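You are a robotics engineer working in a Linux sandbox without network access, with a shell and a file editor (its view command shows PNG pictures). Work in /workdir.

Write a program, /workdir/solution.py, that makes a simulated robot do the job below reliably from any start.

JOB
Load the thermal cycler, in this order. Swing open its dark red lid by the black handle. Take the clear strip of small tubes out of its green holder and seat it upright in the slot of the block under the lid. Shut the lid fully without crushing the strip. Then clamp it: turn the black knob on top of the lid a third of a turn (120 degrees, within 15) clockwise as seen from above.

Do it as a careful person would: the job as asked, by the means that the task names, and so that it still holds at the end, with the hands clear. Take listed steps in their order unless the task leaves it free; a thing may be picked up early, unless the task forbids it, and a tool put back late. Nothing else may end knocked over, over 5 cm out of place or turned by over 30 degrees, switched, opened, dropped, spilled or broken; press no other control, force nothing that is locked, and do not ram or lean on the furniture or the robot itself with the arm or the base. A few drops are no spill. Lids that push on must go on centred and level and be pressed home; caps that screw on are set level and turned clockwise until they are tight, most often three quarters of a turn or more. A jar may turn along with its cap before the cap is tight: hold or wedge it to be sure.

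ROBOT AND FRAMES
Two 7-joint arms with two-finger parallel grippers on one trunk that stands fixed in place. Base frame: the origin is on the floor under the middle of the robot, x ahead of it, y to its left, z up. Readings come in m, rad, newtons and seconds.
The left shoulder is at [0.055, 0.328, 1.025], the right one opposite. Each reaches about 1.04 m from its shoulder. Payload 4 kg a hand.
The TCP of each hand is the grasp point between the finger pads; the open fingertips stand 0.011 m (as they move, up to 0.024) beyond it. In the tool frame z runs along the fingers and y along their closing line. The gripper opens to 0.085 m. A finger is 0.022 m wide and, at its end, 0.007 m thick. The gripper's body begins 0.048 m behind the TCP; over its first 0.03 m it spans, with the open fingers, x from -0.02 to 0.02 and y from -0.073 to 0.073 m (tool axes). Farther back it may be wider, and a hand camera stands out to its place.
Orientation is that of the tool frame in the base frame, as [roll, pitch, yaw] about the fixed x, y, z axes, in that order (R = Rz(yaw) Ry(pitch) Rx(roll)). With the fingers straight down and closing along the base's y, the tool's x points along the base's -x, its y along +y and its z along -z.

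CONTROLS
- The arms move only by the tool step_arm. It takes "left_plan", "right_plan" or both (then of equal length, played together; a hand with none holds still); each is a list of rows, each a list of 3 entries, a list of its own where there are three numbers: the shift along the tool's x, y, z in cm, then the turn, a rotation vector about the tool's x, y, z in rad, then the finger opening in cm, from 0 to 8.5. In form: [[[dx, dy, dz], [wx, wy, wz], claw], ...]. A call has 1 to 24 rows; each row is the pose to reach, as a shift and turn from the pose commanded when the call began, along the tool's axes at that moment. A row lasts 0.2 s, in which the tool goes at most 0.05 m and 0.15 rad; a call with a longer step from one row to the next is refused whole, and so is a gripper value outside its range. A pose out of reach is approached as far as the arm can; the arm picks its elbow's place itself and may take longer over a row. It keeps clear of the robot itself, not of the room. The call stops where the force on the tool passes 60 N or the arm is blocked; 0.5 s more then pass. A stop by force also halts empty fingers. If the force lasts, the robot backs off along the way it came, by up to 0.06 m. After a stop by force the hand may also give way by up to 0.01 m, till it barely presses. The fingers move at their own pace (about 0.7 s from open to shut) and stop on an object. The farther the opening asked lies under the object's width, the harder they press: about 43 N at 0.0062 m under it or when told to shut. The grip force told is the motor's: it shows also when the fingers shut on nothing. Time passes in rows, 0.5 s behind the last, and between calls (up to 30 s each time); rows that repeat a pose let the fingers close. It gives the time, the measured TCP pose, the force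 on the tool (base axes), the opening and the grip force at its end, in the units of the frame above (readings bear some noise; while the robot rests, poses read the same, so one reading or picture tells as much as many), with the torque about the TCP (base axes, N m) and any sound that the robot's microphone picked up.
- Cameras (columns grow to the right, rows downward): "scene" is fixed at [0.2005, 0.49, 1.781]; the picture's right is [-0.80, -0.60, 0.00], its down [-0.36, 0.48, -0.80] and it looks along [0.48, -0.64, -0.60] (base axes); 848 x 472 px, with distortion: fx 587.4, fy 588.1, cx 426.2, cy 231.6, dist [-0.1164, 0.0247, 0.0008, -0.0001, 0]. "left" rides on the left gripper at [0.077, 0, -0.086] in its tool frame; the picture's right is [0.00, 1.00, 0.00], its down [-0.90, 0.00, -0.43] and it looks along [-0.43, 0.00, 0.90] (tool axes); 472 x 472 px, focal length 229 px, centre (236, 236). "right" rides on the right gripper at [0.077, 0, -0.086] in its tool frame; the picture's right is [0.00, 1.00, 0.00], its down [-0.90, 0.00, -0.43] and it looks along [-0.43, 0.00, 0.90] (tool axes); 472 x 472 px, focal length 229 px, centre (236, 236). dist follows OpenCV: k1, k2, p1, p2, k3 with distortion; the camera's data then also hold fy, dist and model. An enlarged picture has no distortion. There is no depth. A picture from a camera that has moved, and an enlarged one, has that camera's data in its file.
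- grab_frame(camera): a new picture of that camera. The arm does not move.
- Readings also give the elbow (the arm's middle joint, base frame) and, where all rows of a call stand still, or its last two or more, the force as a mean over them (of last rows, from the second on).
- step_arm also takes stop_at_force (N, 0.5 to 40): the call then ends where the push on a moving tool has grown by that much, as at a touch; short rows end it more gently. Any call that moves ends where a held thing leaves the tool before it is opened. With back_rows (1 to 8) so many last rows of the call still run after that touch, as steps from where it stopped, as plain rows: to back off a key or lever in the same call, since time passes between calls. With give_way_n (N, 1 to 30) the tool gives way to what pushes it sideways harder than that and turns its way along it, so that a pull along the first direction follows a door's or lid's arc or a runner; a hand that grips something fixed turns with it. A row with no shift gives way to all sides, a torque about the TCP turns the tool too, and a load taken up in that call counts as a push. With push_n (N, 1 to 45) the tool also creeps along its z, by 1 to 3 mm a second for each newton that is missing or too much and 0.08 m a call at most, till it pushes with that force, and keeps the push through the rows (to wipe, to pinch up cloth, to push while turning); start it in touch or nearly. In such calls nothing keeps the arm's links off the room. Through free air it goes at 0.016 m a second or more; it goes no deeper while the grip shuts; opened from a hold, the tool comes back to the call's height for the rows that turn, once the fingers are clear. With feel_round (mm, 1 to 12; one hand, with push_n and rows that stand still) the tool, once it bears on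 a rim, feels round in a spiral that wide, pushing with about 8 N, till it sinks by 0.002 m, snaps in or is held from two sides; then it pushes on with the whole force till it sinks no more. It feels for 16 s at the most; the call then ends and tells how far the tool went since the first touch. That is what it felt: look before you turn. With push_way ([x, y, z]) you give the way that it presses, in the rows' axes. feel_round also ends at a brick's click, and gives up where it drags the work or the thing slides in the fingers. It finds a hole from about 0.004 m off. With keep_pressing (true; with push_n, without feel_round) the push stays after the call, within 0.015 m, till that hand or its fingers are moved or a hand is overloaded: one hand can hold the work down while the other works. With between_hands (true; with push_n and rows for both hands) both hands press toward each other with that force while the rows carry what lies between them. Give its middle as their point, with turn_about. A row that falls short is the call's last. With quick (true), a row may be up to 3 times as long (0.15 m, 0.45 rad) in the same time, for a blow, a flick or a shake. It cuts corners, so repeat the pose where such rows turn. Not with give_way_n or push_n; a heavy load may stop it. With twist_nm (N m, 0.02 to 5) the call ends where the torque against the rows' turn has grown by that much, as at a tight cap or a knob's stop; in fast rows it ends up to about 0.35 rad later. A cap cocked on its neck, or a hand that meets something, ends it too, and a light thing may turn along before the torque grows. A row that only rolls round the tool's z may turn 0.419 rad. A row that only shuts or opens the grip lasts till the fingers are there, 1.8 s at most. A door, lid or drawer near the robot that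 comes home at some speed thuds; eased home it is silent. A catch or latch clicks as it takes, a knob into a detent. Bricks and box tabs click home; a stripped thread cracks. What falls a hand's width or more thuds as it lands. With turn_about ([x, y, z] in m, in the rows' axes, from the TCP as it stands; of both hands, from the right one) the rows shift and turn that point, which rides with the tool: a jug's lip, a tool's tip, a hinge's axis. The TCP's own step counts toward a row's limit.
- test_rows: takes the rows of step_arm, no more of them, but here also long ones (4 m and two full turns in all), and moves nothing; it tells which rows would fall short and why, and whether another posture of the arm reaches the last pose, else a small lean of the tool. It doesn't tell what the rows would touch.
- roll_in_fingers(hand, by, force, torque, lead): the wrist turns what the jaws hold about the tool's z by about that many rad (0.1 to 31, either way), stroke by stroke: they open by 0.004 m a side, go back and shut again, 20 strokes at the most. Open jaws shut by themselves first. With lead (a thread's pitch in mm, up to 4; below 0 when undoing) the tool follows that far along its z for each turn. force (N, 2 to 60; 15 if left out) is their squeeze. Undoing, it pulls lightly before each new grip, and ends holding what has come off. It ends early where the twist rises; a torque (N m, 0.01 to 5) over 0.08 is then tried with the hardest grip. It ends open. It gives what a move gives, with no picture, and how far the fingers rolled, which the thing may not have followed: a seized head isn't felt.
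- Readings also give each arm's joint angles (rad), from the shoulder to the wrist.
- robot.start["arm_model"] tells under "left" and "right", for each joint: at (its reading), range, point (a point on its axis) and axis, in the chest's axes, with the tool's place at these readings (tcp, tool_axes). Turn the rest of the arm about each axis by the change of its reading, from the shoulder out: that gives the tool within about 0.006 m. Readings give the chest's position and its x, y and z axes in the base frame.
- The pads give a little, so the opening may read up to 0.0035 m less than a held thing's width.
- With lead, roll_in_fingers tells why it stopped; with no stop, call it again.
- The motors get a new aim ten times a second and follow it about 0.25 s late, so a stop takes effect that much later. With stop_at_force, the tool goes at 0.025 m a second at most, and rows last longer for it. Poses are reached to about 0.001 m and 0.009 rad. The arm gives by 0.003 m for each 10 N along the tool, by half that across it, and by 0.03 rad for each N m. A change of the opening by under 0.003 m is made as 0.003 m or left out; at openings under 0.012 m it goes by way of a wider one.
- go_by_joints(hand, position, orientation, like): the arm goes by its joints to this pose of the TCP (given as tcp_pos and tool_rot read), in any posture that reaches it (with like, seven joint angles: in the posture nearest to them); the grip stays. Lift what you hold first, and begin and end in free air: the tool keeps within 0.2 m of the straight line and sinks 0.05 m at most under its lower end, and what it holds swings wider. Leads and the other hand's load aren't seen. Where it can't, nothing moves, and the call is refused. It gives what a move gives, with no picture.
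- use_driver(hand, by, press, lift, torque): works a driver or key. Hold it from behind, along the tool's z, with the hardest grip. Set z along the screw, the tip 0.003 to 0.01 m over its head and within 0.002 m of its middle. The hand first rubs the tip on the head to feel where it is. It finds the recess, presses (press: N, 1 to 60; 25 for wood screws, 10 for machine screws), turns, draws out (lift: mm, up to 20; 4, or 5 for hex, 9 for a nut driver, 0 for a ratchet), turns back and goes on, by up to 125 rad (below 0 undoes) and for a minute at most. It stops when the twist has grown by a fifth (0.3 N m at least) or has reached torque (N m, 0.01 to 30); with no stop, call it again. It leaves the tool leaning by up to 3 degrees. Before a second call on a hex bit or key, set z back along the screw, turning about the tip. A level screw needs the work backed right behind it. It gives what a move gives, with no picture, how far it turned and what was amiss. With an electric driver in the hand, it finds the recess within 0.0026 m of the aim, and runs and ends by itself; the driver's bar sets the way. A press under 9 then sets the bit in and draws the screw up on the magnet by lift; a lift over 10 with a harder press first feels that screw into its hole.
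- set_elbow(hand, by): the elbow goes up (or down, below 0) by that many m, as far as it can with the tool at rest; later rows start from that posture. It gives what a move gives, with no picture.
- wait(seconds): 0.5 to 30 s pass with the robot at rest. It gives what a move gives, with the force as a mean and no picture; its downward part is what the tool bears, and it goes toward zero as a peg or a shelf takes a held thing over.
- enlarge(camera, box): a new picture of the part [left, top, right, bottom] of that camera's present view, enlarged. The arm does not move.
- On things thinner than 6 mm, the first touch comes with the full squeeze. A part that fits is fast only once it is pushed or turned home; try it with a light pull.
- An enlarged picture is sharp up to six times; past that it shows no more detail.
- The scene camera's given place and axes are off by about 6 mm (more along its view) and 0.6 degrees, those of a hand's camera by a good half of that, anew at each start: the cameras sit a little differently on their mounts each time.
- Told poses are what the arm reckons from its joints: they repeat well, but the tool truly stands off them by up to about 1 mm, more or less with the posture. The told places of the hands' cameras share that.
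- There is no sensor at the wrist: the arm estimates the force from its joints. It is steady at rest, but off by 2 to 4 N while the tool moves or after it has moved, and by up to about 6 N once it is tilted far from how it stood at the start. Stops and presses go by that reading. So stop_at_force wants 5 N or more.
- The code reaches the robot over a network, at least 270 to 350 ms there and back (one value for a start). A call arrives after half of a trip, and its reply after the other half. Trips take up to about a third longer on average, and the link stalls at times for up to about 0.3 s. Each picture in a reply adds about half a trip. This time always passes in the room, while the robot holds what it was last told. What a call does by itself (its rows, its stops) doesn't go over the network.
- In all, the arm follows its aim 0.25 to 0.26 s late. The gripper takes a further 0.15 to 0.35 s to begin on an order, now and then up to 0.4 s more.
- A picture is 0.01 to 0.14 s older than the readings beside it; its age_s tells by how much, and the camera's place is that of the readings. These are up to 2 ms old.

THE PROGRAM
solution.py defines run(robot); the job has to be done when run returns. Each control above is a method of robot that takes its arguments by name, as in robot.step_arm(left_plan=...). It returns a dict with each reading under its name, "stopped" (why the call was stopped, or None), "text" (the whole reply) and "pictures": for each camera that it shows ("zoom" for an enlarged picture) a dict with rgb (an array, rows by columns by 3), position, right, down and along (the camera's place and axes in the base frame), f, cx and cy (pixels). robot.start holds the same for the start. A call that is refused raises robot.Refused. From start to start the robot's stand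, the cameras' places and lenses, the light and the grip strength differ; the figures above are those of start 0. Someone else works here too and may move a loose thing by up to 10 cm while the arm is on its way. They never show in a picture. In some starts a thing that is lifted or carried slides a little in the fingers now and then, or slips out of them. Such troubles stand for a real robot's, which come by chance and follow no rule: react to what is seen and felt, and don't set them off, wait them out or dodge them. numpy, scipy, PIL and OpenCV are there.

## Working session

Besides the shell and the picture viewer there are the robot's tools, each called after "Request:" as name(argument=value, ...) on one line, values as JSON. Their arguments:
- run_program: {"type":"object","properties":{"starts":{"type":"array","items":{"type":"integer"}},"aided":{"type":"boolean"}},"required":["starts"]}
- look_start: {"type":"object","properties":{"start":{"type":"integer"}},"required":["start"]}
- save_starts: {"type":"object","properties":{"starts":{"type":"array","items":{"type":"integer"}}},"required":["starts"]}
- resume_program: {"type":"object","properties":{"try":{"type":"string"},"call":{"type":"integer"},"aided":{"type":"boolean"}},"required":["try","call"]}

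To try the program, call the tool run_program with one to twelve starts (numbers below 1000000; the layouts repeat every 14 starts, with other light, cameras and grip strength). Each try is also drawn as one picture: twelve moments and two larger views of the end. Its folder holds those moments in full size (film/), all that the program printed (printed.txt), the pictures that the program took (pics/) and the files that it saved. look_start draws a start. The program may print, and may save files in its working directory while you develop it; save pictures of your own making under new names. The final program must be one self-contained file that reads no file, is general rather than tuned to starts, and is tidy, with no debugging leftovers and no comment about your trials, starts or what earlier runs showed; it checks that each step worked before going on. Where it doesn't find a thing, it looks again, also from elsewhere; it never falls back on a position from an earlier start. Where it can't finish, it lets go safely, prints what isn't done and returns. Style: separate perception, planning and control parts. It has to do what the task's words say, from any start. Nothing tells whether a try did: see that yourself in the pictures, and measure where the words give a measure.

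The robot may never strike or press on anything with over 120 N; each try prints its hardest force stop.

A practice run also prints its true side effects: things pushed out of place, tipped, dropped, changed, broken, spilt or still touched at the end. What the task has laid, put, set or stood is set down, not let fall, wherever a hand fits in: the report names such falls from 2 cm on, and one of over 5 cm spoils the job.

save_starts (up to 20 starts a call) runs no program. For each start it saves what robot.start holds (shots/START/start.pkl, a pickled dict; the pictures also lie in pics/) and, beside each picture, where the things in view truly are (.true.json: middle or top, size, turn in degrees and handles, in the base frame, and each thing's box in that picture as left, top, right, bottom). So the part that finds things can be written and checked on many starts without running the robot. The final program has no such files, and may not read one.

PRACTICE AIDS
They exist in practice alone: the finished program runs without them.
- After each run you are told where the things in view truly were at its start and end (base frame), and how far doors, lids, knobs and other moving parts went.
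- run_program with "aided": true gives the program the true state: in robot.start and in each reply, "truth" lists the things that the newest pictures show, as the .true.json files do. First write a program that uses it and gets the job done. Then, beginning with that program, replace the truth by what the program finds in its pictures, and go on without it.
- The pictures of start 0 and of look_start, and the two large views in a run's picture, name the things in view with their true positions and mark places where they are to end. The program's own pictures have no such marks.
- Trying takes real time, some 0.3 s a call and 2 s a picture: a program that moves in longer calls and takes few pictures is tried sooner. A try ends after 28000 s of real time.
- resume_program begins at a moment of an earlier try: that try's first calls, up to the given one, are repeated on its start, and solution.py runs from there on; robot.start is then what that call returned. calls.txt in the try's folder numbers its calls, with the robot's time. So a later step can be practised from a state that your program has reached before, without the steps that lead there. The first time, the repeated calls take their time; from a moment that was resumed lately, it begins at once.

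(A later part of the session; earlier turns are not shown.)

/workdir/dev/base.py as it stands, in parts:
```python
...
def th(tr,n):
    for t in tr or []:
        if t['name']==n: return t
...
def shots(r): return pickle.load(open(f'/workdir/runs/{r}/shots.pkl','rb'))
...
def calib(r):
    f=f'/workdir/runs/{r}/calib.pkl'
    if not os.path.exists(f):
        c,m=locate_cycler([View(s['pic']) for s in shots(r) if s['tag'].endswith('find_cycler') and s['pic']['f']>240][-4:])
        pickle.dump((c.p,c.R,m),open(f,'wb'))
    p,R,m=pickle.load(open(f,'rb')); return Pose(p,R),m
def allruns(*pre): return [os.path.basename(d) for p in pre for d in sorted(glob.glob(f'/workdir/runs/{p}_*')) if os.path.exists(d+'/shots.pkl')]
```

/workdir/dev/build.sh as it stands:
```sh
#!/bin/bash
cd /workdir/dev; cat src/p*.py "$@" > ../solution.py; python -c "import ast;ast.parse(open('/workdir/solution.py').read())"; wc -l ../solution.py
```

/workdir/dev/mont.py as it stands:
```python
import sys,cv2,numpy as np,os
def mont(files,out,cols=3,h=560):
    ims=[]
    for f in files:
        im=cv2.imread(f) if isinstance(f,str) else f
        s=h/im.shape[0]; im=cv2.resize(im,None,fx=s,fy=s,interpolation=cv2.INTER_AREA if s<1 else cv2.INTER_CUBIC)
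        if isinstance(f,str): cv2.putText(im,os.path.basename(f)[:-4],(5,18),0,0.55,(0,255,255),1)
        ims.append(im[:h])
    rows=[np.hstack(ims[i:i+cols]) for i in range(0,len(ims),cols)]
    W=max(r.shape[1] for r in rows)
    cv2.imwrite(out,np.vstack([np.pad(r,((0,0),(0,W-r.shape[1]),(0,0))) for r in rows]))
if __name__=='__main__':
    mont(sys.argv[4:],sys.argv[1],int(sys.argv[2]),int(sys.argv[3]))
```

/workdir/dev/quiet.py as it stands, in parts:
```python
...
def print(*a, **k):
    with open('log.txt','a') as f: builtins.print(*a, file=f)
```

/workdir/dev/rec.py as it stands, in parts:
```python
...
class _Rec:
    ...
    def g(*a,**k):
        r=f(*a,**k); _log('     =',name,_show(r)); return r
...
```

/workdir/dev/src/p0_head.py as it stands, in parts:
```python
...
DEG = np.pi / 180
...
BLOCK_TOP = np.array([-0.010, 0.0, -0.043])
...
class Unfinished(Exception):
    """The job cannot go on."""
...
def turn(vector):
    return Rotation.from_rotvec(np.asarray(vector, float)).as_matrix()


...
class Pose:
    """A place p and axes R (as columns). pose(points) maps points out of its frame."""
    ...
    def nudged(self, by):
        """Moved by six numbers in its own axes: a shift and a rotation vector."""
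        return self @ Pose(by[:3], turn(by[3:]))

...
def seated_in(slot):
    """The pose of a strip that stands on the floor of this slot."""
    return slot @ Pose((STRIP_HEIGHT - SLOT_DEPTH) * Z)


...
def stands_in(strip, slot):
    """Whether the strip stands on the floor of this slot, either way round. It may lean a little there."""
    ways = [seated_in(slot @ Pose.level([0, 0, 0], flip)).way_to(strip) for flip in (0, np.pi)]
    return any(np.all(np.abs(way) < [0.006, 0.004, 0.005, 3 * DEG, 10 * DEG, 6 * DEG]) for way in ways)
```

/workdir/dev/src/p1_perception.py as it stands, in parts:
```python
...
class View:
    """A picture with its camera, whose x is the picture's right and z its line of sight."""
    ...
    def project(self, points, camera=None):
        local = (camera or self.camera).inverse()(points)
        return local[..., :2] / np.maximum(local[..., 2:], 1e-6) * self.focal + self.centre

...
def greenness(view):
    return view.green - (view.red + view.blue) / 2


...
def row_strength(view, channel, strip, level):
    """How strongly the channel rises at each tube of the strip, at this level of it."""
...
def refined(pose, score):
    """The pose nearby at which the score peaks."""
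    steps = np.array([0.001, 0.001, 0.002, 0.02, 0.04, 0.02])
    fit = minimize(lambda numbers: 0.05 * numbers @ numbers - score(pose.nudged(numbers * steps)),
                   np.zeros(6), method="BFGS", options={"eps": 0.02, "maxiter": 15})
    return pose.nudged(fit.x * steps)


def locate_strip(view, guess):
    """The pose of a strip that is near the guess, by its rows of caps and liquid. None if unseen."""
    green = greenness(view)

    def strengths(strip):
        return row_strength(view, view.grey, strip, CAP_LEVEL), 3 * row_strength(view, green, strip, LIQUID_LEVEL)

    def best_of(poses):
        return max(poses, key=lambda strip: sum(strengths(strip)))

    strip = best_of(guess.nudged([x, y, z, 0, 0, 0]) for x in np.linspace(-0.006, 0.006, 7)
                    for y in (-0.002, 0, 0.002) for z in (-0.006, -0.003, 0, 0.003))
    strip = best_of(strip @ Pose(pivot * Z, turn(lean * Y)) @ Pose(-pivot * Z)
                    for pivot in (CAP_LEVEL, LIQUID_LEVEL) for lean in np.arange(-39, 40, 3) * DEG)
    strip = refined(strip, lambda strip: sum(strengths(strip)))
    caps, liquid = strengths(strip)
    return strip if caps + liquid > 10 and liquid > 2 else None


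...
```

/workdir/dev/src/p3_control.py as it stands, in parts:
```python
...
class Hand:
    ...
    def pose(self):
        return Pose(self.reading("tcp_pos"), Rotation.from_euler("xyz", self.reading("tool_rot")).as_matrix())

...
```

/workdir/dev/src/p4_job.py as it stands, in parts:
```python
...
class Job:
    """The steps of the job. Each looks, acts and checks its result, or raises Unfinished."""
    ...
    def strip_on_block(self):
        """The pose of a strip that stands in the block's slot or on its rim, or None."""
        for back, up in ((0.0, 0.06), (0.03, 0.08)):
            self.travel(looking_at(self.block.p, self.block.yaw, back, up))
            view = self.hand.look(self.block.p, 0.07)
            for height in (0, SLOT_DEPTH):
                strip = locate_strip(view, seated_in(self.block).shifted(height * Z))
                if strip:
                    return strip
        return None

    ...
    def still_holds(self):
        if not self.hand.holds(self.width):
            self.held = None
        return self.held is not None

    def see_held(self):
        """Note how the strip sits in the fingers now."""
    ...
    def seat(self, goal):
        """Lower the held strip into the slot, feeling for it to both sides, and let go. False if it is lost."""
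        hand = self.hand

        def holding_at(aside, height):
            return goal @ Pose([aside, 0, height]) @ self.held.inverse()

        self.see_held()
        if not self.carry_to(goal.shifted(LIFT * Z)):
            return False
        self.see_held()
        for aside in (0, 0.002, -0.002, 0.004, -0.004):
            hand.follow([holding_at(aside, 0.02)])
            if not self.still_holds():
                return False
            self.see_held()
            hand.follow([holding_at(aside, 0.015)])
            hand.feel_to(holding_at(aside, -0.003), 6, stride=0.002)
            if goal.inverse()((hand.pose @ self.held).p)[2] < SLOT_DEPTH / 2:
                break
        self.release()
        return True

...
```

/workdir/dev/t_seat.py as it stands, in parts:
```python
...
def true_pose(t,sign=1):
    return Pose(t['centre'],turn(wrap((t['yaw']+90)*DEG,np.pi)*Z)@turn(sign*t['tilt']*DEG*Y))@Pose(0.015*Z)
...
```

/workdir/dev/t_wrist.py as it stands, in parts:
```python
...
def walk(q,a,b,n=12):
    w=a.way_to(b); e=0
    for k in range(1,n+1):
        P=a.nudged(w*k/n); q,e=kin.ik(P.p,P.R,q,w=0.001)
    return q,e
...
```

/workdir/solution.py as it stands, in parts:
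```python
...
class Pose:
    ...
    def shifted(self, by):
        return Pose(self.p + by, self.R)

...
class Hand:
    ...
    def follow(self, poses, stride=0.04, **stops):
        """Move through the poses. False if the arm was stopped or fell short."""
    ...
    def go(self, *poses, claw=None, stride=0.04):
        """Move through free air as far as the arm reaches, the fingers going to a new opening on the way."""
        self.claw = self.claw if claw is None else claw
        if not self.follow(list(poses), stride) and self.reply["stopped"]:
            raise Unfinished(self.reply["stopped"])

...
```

View /workdir/runs/026_start23/film.png

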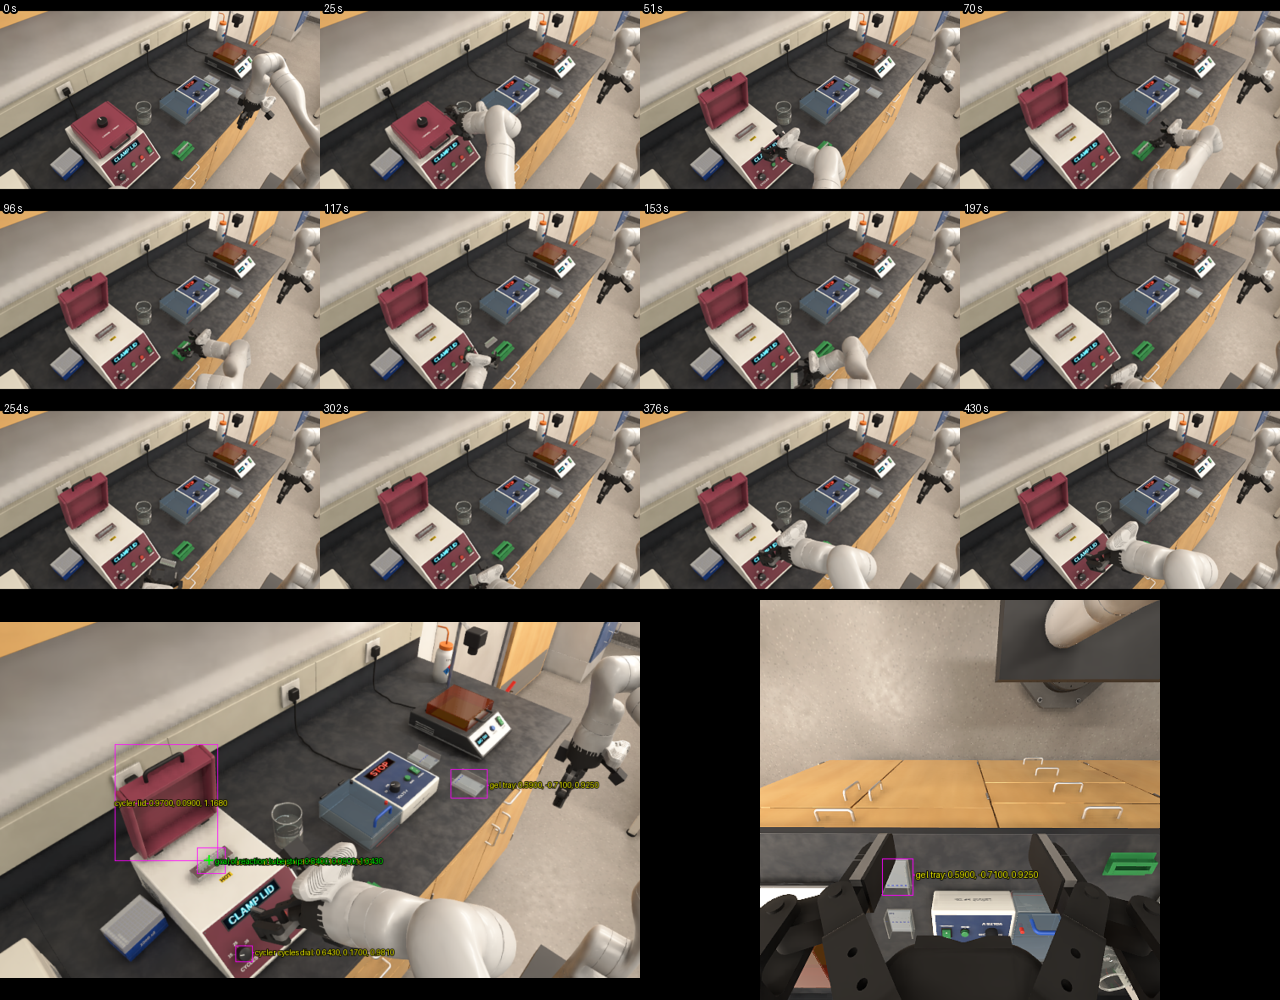

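```bash
cd /workdir/dev; cat base.py t_seat.py | head -80; ls ../runs/*/shots.pkl | wc -l; nproc
```

```text
import pickle,glob,sys,time,os
from mont import mont
SRC=''.join(open(f).read() for f in sorted(glob.glob('/workdir/dev/src/p*.py')))
exec(SRC)
np.set_printoptions(precision=2,suppress=True,linewidth=170)
def th(tr,n):
    for t in tr or []:
        if t['name']==n: return t
RUNS=['../runs/004_start1']+sorted(glob.glob('../runs/005*'))
def load(r): return {s['tag']:s for s in pickle.load(open(r+'/shots.pkl','rb'))}
def draw(v,channel,outline,pose,reach=0.001,s=2):
    im=cv2.resize(v.rgb[:,:,::-1].astype(np.uint8),None,fx=s,fy=s)
    P=outline(pose.inverse()(v.camera.p))[:,0]
    for u in v.project(pose(P)): cv2.circle(im,tuple(int(a) for a in (u+0.5)*s),1,(0,255,255),-1)
    _,px,_,_=match_edges(v,channel(v),outline,pose,reach)
    for u in px: cv2.circle(im,tuple(int(a) for a in (u+0.5)*s),1,(255,255,0),-1)
    return im
def shots(r): return pickle.load(open(f'/workdir/runs/{r}/shots.pkl','rb'))
_C={}
def calib(r):
    f=f'/workdir/runs/{r}/calib.pkl'
    if not os.path.exists(f):
        c,m=locate_cycler([View(s['pic']) for s in shots(r) if s['tag'].endswith('find_cycler') and s['pic']['f']>240][-4:])
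        pickle.dump((c.p,c.R,m),open(f,'wb'))
    p,R,m=pickle.load(open(f,'rb')); return Pose(p,R),m
def allruns(*pre): return [os.path.basename(d) for p in pre for d in sorted(glob.glob(f'/workdir/runs/{p}_*')) if os.path.exists(d+'/shots.pkl')]
from base import *
def true_pose(t,sign=1):
    return Pose(t['centre'],turn(wrap((t['yaw']+90)*DEG,np.pi)*Z)@turn(sign*t['tilt']*DEG*Y))@Pose(0.015*Z)
if __name__=='__main__':
  for r in allruns(*sys.argv[1:]):
    c,m=calib(r)
    for s in shots(r):
        if not s['tag'].endswith(('strip_on_block',)): continue
        v=View(s['pic'],m); t=th(s['truth'],'reaction tube strip'); g=greenness(v)
        if not t or np.linalg.norm(np.subtract(t['centre'],c(BLOCK_TOP)))>0.05: continue
        st=locate_strip(v,seated_in(c@Pose(BLOCK_TOP)))
        f=lambda st:(row_strength(v,v.grey,st,CAP_LEVEL),3*row_strength(v,g,st,LIQUID_LEVEL))
        tp=refined(true_pose(t),lambda p:sum(f(p)))
        print(r[:3],r[9:],s['n'],t['tilt'],st and np.round(f(st),1),np.round(f(tp),1),end=' | ')
103
2
```

```bash
cd /workdir/dev; cat > t_seat4.py <<'E'
from t_seat import *
from multiprocessing import Pool
def raw(view, guess):
    green = greenness(view)
    def strengths(strip):
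        return row_strength(view, view.grey, strip, CAP_LEVEL), 3 * row_strength(view, green, strip, LIQUID_LEVEL)
    def best_of(poses):
        return max(poses, key=lambda strip: sum(strengths(strip)))
    strip = best_of(guess.nudged([x, y, z, 0, 0, 0]) for x in np.linspace(-0.006, 0.006, 7)
                    for y in (-0.002, 0, 0.002) for z in (-0.006, -0.003, 0, 0.003))
    strip = best_of(strip @ Pose(pivot * Z, turn(lean * Y)) @ Pose(-pivot * Z)
                    for pivot in (CAP_LEVEL, LIQUID_LEVEL) for lean in np.arange(-39, 40, 3) * DEG)
    strip = refined(strip, lambda strip: sum(strengths(strip)))
    return strip,strengths(strip)
def job(r):
    try: c,m=calib(r)
    except Exception as e: return []
    out=[]
    for s in shots(r):
        kind=s['tag'].split('/')[-1]
        if kind not in ('strip_on_block','strip_in_holder','pick_up','see_held'): continue
        v=View(s['pic'],m); t=th(s['truth'],'reaction tube strip')
        if kind=='strip_on_block': g=seated_in(c@Pose(BLOCK_TOP))
        elif t and t['tilt']<40: g=true_pose({**t,'tilt':0})
        else: continue
        if np.abs(v.project(g.p)-236).max()>150: continue
        n,st=raw(v,g)
        out.append((kind,r,s['n'],t and t['centre'],t and t['tilt'],st,np.arccos(n.R[2,2])/DEG,stands_in(n,c@Pose(BLOCK_TOP))))
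    return out
if __name__=='__main__':
    with Pool(2) as p: R=[x for o in p.map(job,allruns(*sys.argv[1:])) for x in o]
    pickle.dump(R,open('/tmp/R4.pkl','wb'))
    for k in sorted({x[0] for x in R}):
        A=np.array([x[5] for x in R if x[0]==k and x[4] is not None and x[4]<40]); print(k,len(A),'caps',np.sort(A[:,0])[:8].round(1),'liq',np.sort(A[:,1])[:8].round(1))
    for x in R:
        if x[0]=='strip_on_block' and (x[4] is None or x[4]>5 or not x[7] or x[5][0]<8): print(x[1:5],np.round(x[5],1),round(x[6]),x[7])
E
time python t_seat4.py 01[5-9] 02[0-9]
```

```text
pick_up 61 caps [4.8 5.3 5.3 7.4 7.9 8.9 9.2 9.2] liq [13.8 14.  14.7 14.7 14.8 14.9 15.  15.1]
see_held 165 caps [0.2 2.8 2.8 2.8 3.5 3.6 4.  4.1] liq [0.5 5.7 6.6 6.6 6.6 6.7 6.9 7. ]
strip_in_holder 70 caps [4.2 4.2 4.4 4.5 4.6 4.8 6.  6.2] liq [ 1.7 13.3 14.  14.4 15.3 15.6 15.7 16.1]
strip_on_block 52 caps [ 0.5  0.6  0.6  2.3  8.   9.8  9.9 10.1] liq [-0.   0.   0.1  0.1  6.6  7.6  7.7  8.2]
('020_start1', 44, [0.782, -0.091, 0.913], 90) [0.4 0.2] 24 False
('020_start1', 46, [0.782, -0.091, 0.913], 90) [0.9 0.1] 6 False
('020_start3', 43, [0.77, -0.19, 0.948], 90) [2.5 0.2] 38 False
('020_start3', 45, [0.77, -0.19, 0.948], 90) [0.4 0.2] 6 False
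('020_start4', 43, [0.812, -0.158, 0.925], 0) [2.3 0.1] 7 False
('020_start4', 45, [0.812, -0.158, 0.925], 0) [ 0.6 -0. ] 3 False
('021_start1', 44, [0.813, -0.085, 0.948], 90) [3.1 0. ] 33 False
('021_start1', 46, [0.813, -0.085, 0.948], 90) [ 0.8 -0. ] 6 False
('021_start5', 43, [0.765, -0.076, 0.913], 90) [2.4 0.1] 3 False
('021_start5', 45, [0.765, -0.076, 0.913], 90) [0.6 0. ] 39 False
('021_start8', 44, [0.845, -0.164, 0.913], 90) [3.2 0.1] 21 False
('021_start8', 46, [0.845, -0.164, 0.913], 90) [ 0.5 -0. ] 9 False
('022_start1', 44, [0.808, -0.106, 0.925], 0) [0.6 0.1] 21 False
('022_start1', 46, [0.808, -0.106, 0.925], 0) [0.5 0. ] 9 False
('022_start4', 48, [0.869, -0.234, 0.913], 90) [2.3 0.1] 21 False
('022_start4', 50, [0.869, -0.234, 0.913], 90) [0.4 0.2] 12 False
('022_start8', 43, [0.808, -0.127, 0.913], 90) [2.9 0. ] 6 False
('022_start8', 45, [0.808, -0.127, 0.913], 90) [0.4 0.1] 30 False
('023_start13', 111, [0.6, 0.116, 0.913], 90) [3.6 0.2] 3 True
('023_start13', 113, [0.6, 0.116, 0.913], 90) [0.3 0.3] 12 False
('025_start22', 71, [0.895, 0.14, 1.057], 33) [ 8.  14.6] 34 False
('026_start20', 69, [0.713, -0.153, 0.913], 90) [2.9 0.1] 5 False
('026_start20', 71, [0.713, -0.153, 0.913], 90) [0.3 0.2] 9 True
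('026_start20', 75, [0.713, -0.153, 0.913], 90) [ 3.3 -0.2] 6 False
('026_start20', 77, [0.713, -0.153, 0.913], 90) [0.7 0.3] 6 False
real	0m47.828s
user	1m27.175s
sys	0m1.691s
```

```bash
cd /workdir/dev; python - <<'E'
p='src/p1_perception.py'; s=open(p).read()
for old,new in [("def locate_strip(view, guess):","def locate_strip(view, guess, least_caps=0):"),
 ("    return strip if caps + liquid > 10 and liquid > 2 else None","    return strip if caps + liquid > 10 and liquid > 2 and caps > least_caps else None")]:
    assert old in s; s=s.replace(old,new)
open(p,'w').write(s)
p='src/p4_job.py'; s=open(p).read()
for old,new in [("seated_in(self.block).shifted(height * Z))","seated_in(self.block).shifted(height * Z), least_caps=5)"),
 ("""            if not self.still_holds():
                return False
            self.see_held()
            hand.follow([holding_at(aside, 0.015)])""","""            if not self.still_holds():
                break
            self.see_held()
            hand.follow([holding_at(aside, 0.015)])"""),
 ('''"""Lower the held strip into the slot, feeling for it to both sides, and let go. False if it is lost."""''','''"""Lower the held strip into the slot, feeling for it to both sides, and let go. False if lost on the way."""''')]:
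    assert old in s,old; s=s.replace(old,new)
open(p,'w').write(s)
E
./build.sh; awk 'length>120' ../solution.py; python -m pyflakes ../solution.py 2>&1 | head; python - <<'E'
import re,ast
s=open('/workdir/solution.py').read()
t=ast.parse(s)
names=set()
for n in ast.walk(t):
    if isinstance(n,(ast.FunctionDef,ast.ClassDef)): names.add(n.name)
for n in t.body:
    if isinstance(n,ast.Assign):
        for x in ast.walk(n.targets[0]):
            if isinstance(x,ast.Name): names.add(x.id)
for n in sorted(names):
    if len(re.findall(r'\b'+n+r'\b',s))<2: print('unused',n)
E
```

```text
1269 ../solution.py
python3.13: No module named pyflakes
unused __call__
unused __matmul__
unused run
```

```bash
cd /workdir/dev; cat > e11.py <<'E'

_ct=Job.carry_to
def _carry(self,goal):
    self.hand.go(self.hand.pose.shifted([0,-0.09,0.03]))
    raise Unfinished('dev end')
Job.carry_to=_carry
E
./build.sh rec.py e11.py
```

```text
1332 ../solution.py
```

Request:
run_program(starts=[1], aided=true)

```text
start 1: the program ran to its end; ended at 80 s after 42 calls; force stops 0; side effects: none; picture: runs/027_start1/film.png
truly, at the start (base frame, m): cycler lid middle [0.899, 0.09, 1.078], turned to -0.0 degrees (shut 0.0, open 95.0); reaction tube strip middle [0.61, -0.15, 0.929], turned -90.0 degrees; cycler clamp knob middle [0.9, 0.09, 1.108], turned to 0.0 degrees (shut 0.0, open 120.0); cuvette middle [0.64, 0.332, 0.939], turned -90.0 degrees; cuvette middle [0.64, 0.368, 0.939], turned -90.0 degrees; cuvette middle [0.64, 0.296, 0.939], turned -90.0 degrees; cuvette middle [0.64, 0.404, 0.939], turned -90.0 degrees; cuvette rack middle [0.64, 0.35, 0.921], turned -90.0 degrees; strip holder middle [0.61, -0.15, 0.917], turned -90.0 degrees; cycler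 cycles dial middle [0.693, 0.17, 0.981], turned to 0.0 degrees (shut 0.0, open 120.0); photometer power switch middle [0.696, 0.53, 0.97], turned to 7.0 degrees (shut -7.0, open 7.0); cycler start button middle [0.702, 0.095, 0.98], slid to -0.0 (shut 0.0, open 0.004); gel tank lid middle [0.795, -0.35, 0.976], turned to -0.0 degrees (shut 0.0, open 105.0)
truly, at the end (base frame, m): cycler lid middle [1.021, 0.09, 1.168], turned to 77.1 degrees (shut 0.0, open 95.0); reaction tube strip middle [0.636, -0.225, 0.915], turned -111.0 degrees; cycler block top [0.89, 0.09, 1.043], turned -90.0 degrees; strip holder middle [0.61, -0.15, 0.917], turned -90.0 degrees; gel tank lid middle [0.795, -0.35, 0.976], turned to -0.0 degrees (shut 0.0, open 105.0); cycler power switch middle [0.703, -0.008, 0.983], turned to 7.0 degrees (shut -7.0, open 7.0); gel tank volts dial middle [0.77, -0.475, 0.985], turned to 0.0 degrees (shut 0.0, open 120.0); cycler stop button middle [0.702, 0.045, 0.98], slid to -0.0 (shut 0.0, open 0.004); gel bench top drawer middle [0.771, -0.15, 0.753], slid to 0.0 (shut 0.0, open 0.4); glass beaker middle [0.9, -0.16, 0.965], turned -90.0 degrees; electrophoresis tank middle [0.8, -0.45, 0.941], turned -90.0 degrees; cycler start button middle [0.702, 0.095, 0.98], slid to -0.0 (shut 0.0, open 0.004); cycler cycles dial middle [0.693, 0.17, 0.981], turned to 0.0 degrees (shut 0.0, open 120.0)
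truly, parts that move: cycler lid turns from 0 (shut) to 95 (open) degrees: -0 at the start, -0 to 77.1 on the way, 77.1 at the end; cycler clamp knob turns from 0 (shut) to 120 (open) degrees: 0 at the start, 0 to 0 on the way, 0 at the end; cycler cycles dial turns from 0 (shut) to 120 (open) degrees: 0 at the start, 0 to 0 on the way, 0 at the end; photometer power switch turns from -7 (shut) to 7 (open) degrees: 7 at the start, 7 to 7 on the way, 7 at the end; cycler start button slides from 0 (shut) to 4 (open) mm: -0 at the start, -0 to -0 on the way, -0 at the end; gel tank lid turns from 0 (shut) to 105 (open) degrees: -0 at the start, -0 to -0 on the way, -0 at the end; cycler stop button slides from 0 (shut) to 4 (open) mm: -0 at the start, -0 to -0 on the way, -0 at the end; cycler power switch turns from -7 (shut) to 7 (open) degrees: 7 at the start, 7 to 7 on the way, 7 at the end
Stopped: dev end. Not done: seat the strip, shut the lid, turn the knob, clear the hand.
```

```bash
cd /workdir/dev; tail -8 ../runs/027_start1/log.txt | sed 's/ Q .*//' | cut -c1-200
```

```text
36 load_strip/make_move/pick_up l t70 [ 603.7 -149.7  976.1] F [-0.3  1.  -2.9] Tz 0.03 w 76.0 23.4 
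37 load_strip/make_move/seat/see_held enlarge left ([0.61, -0.149, 0.959], -90.0, 0)
     = locate_strip [ 611.6 -149.6  973.4] r[-0.1  5.3 -0. ]
38 load_strip/make_move/seat/_carry l t72 [ 604.  -239.6 1005.4] F [-0.6  1.2 -1.9] Tz -0.14 w 76.0 22.8 
39 let_go l t73 [ 603.7 -239.8  990.7] F [-0.5 -1.2  1.3] Tz 0.28 w 72.4 0.1 stopped in row 5 (left hand): th
40 let_go l t76 [ 604.  -239.5  952.6] F [-1.  -0.7  0.5] Tz 0.40 w 72.4 0.2 
41 let_go l t77 [ 604.  -239.4  952.7] F [-0.9 -0.9  0.3] Tz 0.42 w 85.2 0.1 
42 let_go l t80 [ 560.3 -238.7  978.2] F [ 0.  -0.6 -1.5] Tz 0.20 w 85.2 0.0 
```

View /workdir/runs/027_start1/film.png

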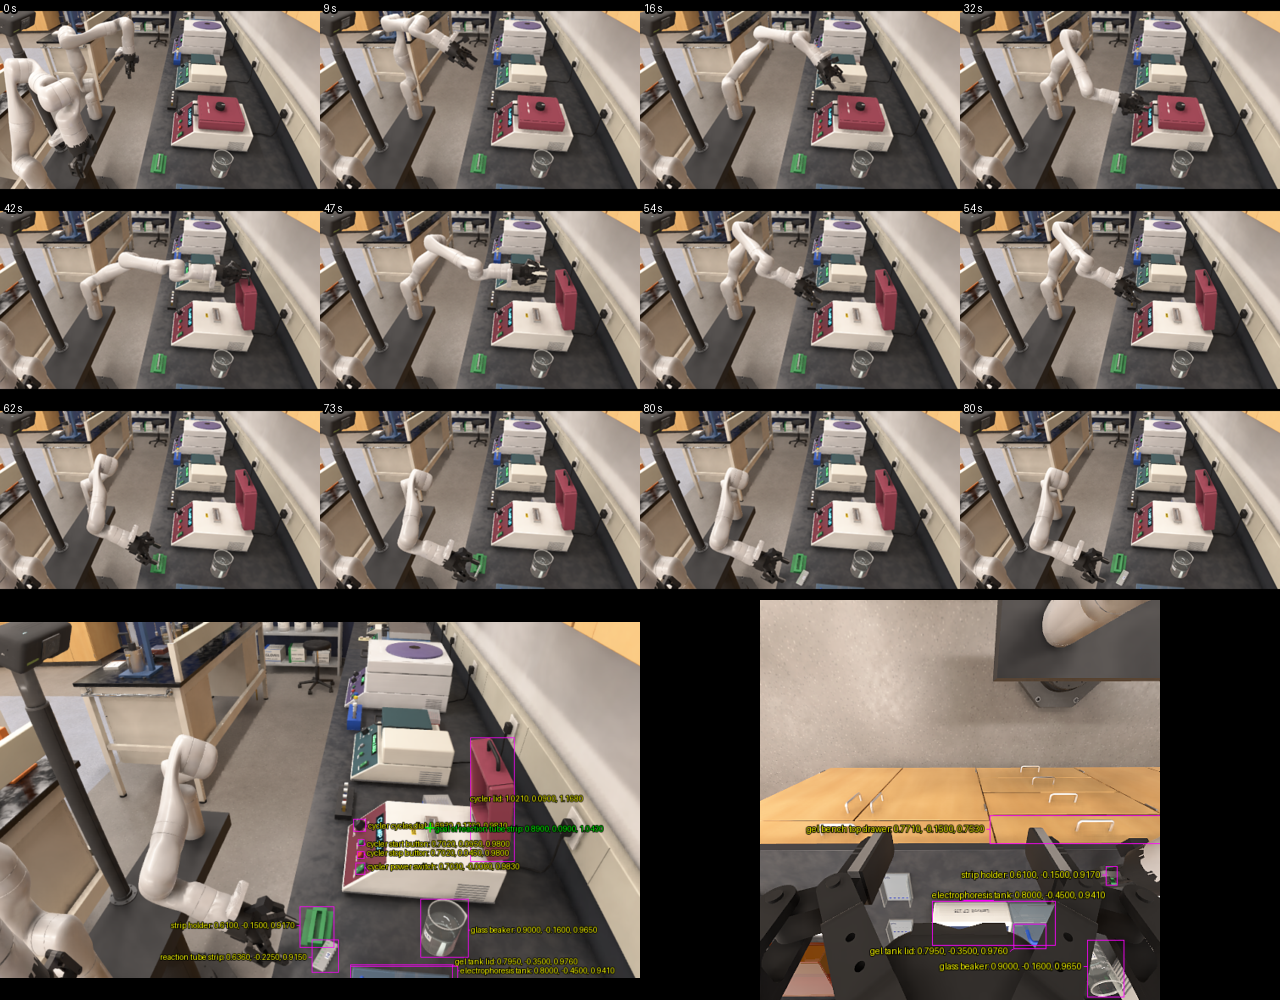

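```bash
cd /workdir/runs; ls 027_start1; tail -8 027_start1/calls.txt | cut -c1-400; echo; grep -l 'w 72.4 0\.[0-9] stopped' */log.txt | tr '\n' ' '; echo; grep -c 'make_move' */log.txt | wc -l
```

```text
calls.txt
film
film.png
log.txt
pics
printed.txt
shots.pkl
solution.py
35 68.0 s step_arm
36 69.6 s step_arm
37 69.9 s enlarge
38 71.7 s step_arm
39 73.1 s step_arm
40 75.9 s step_arm
41 77.4 s step_arm
42 80.2 s step_arm

009_start6/log.txt 025_start20/log.txt 026_start23/log.txt 027_start1/log.txt 
103
```

```bash
cd /workdir/dev; ./build.sh; cp ../solution.py old/final_candidate_1.py; grep -n 'print\|open(' ../solution.py
```

```text
1269 ../solution.py
1266:            print(f"Stopped: {reason}. Not done: {', '.join(name for name, _ in steps[done:])}.")
1269:    print("The strip is seated, and the lid is shut and clamped.")
```

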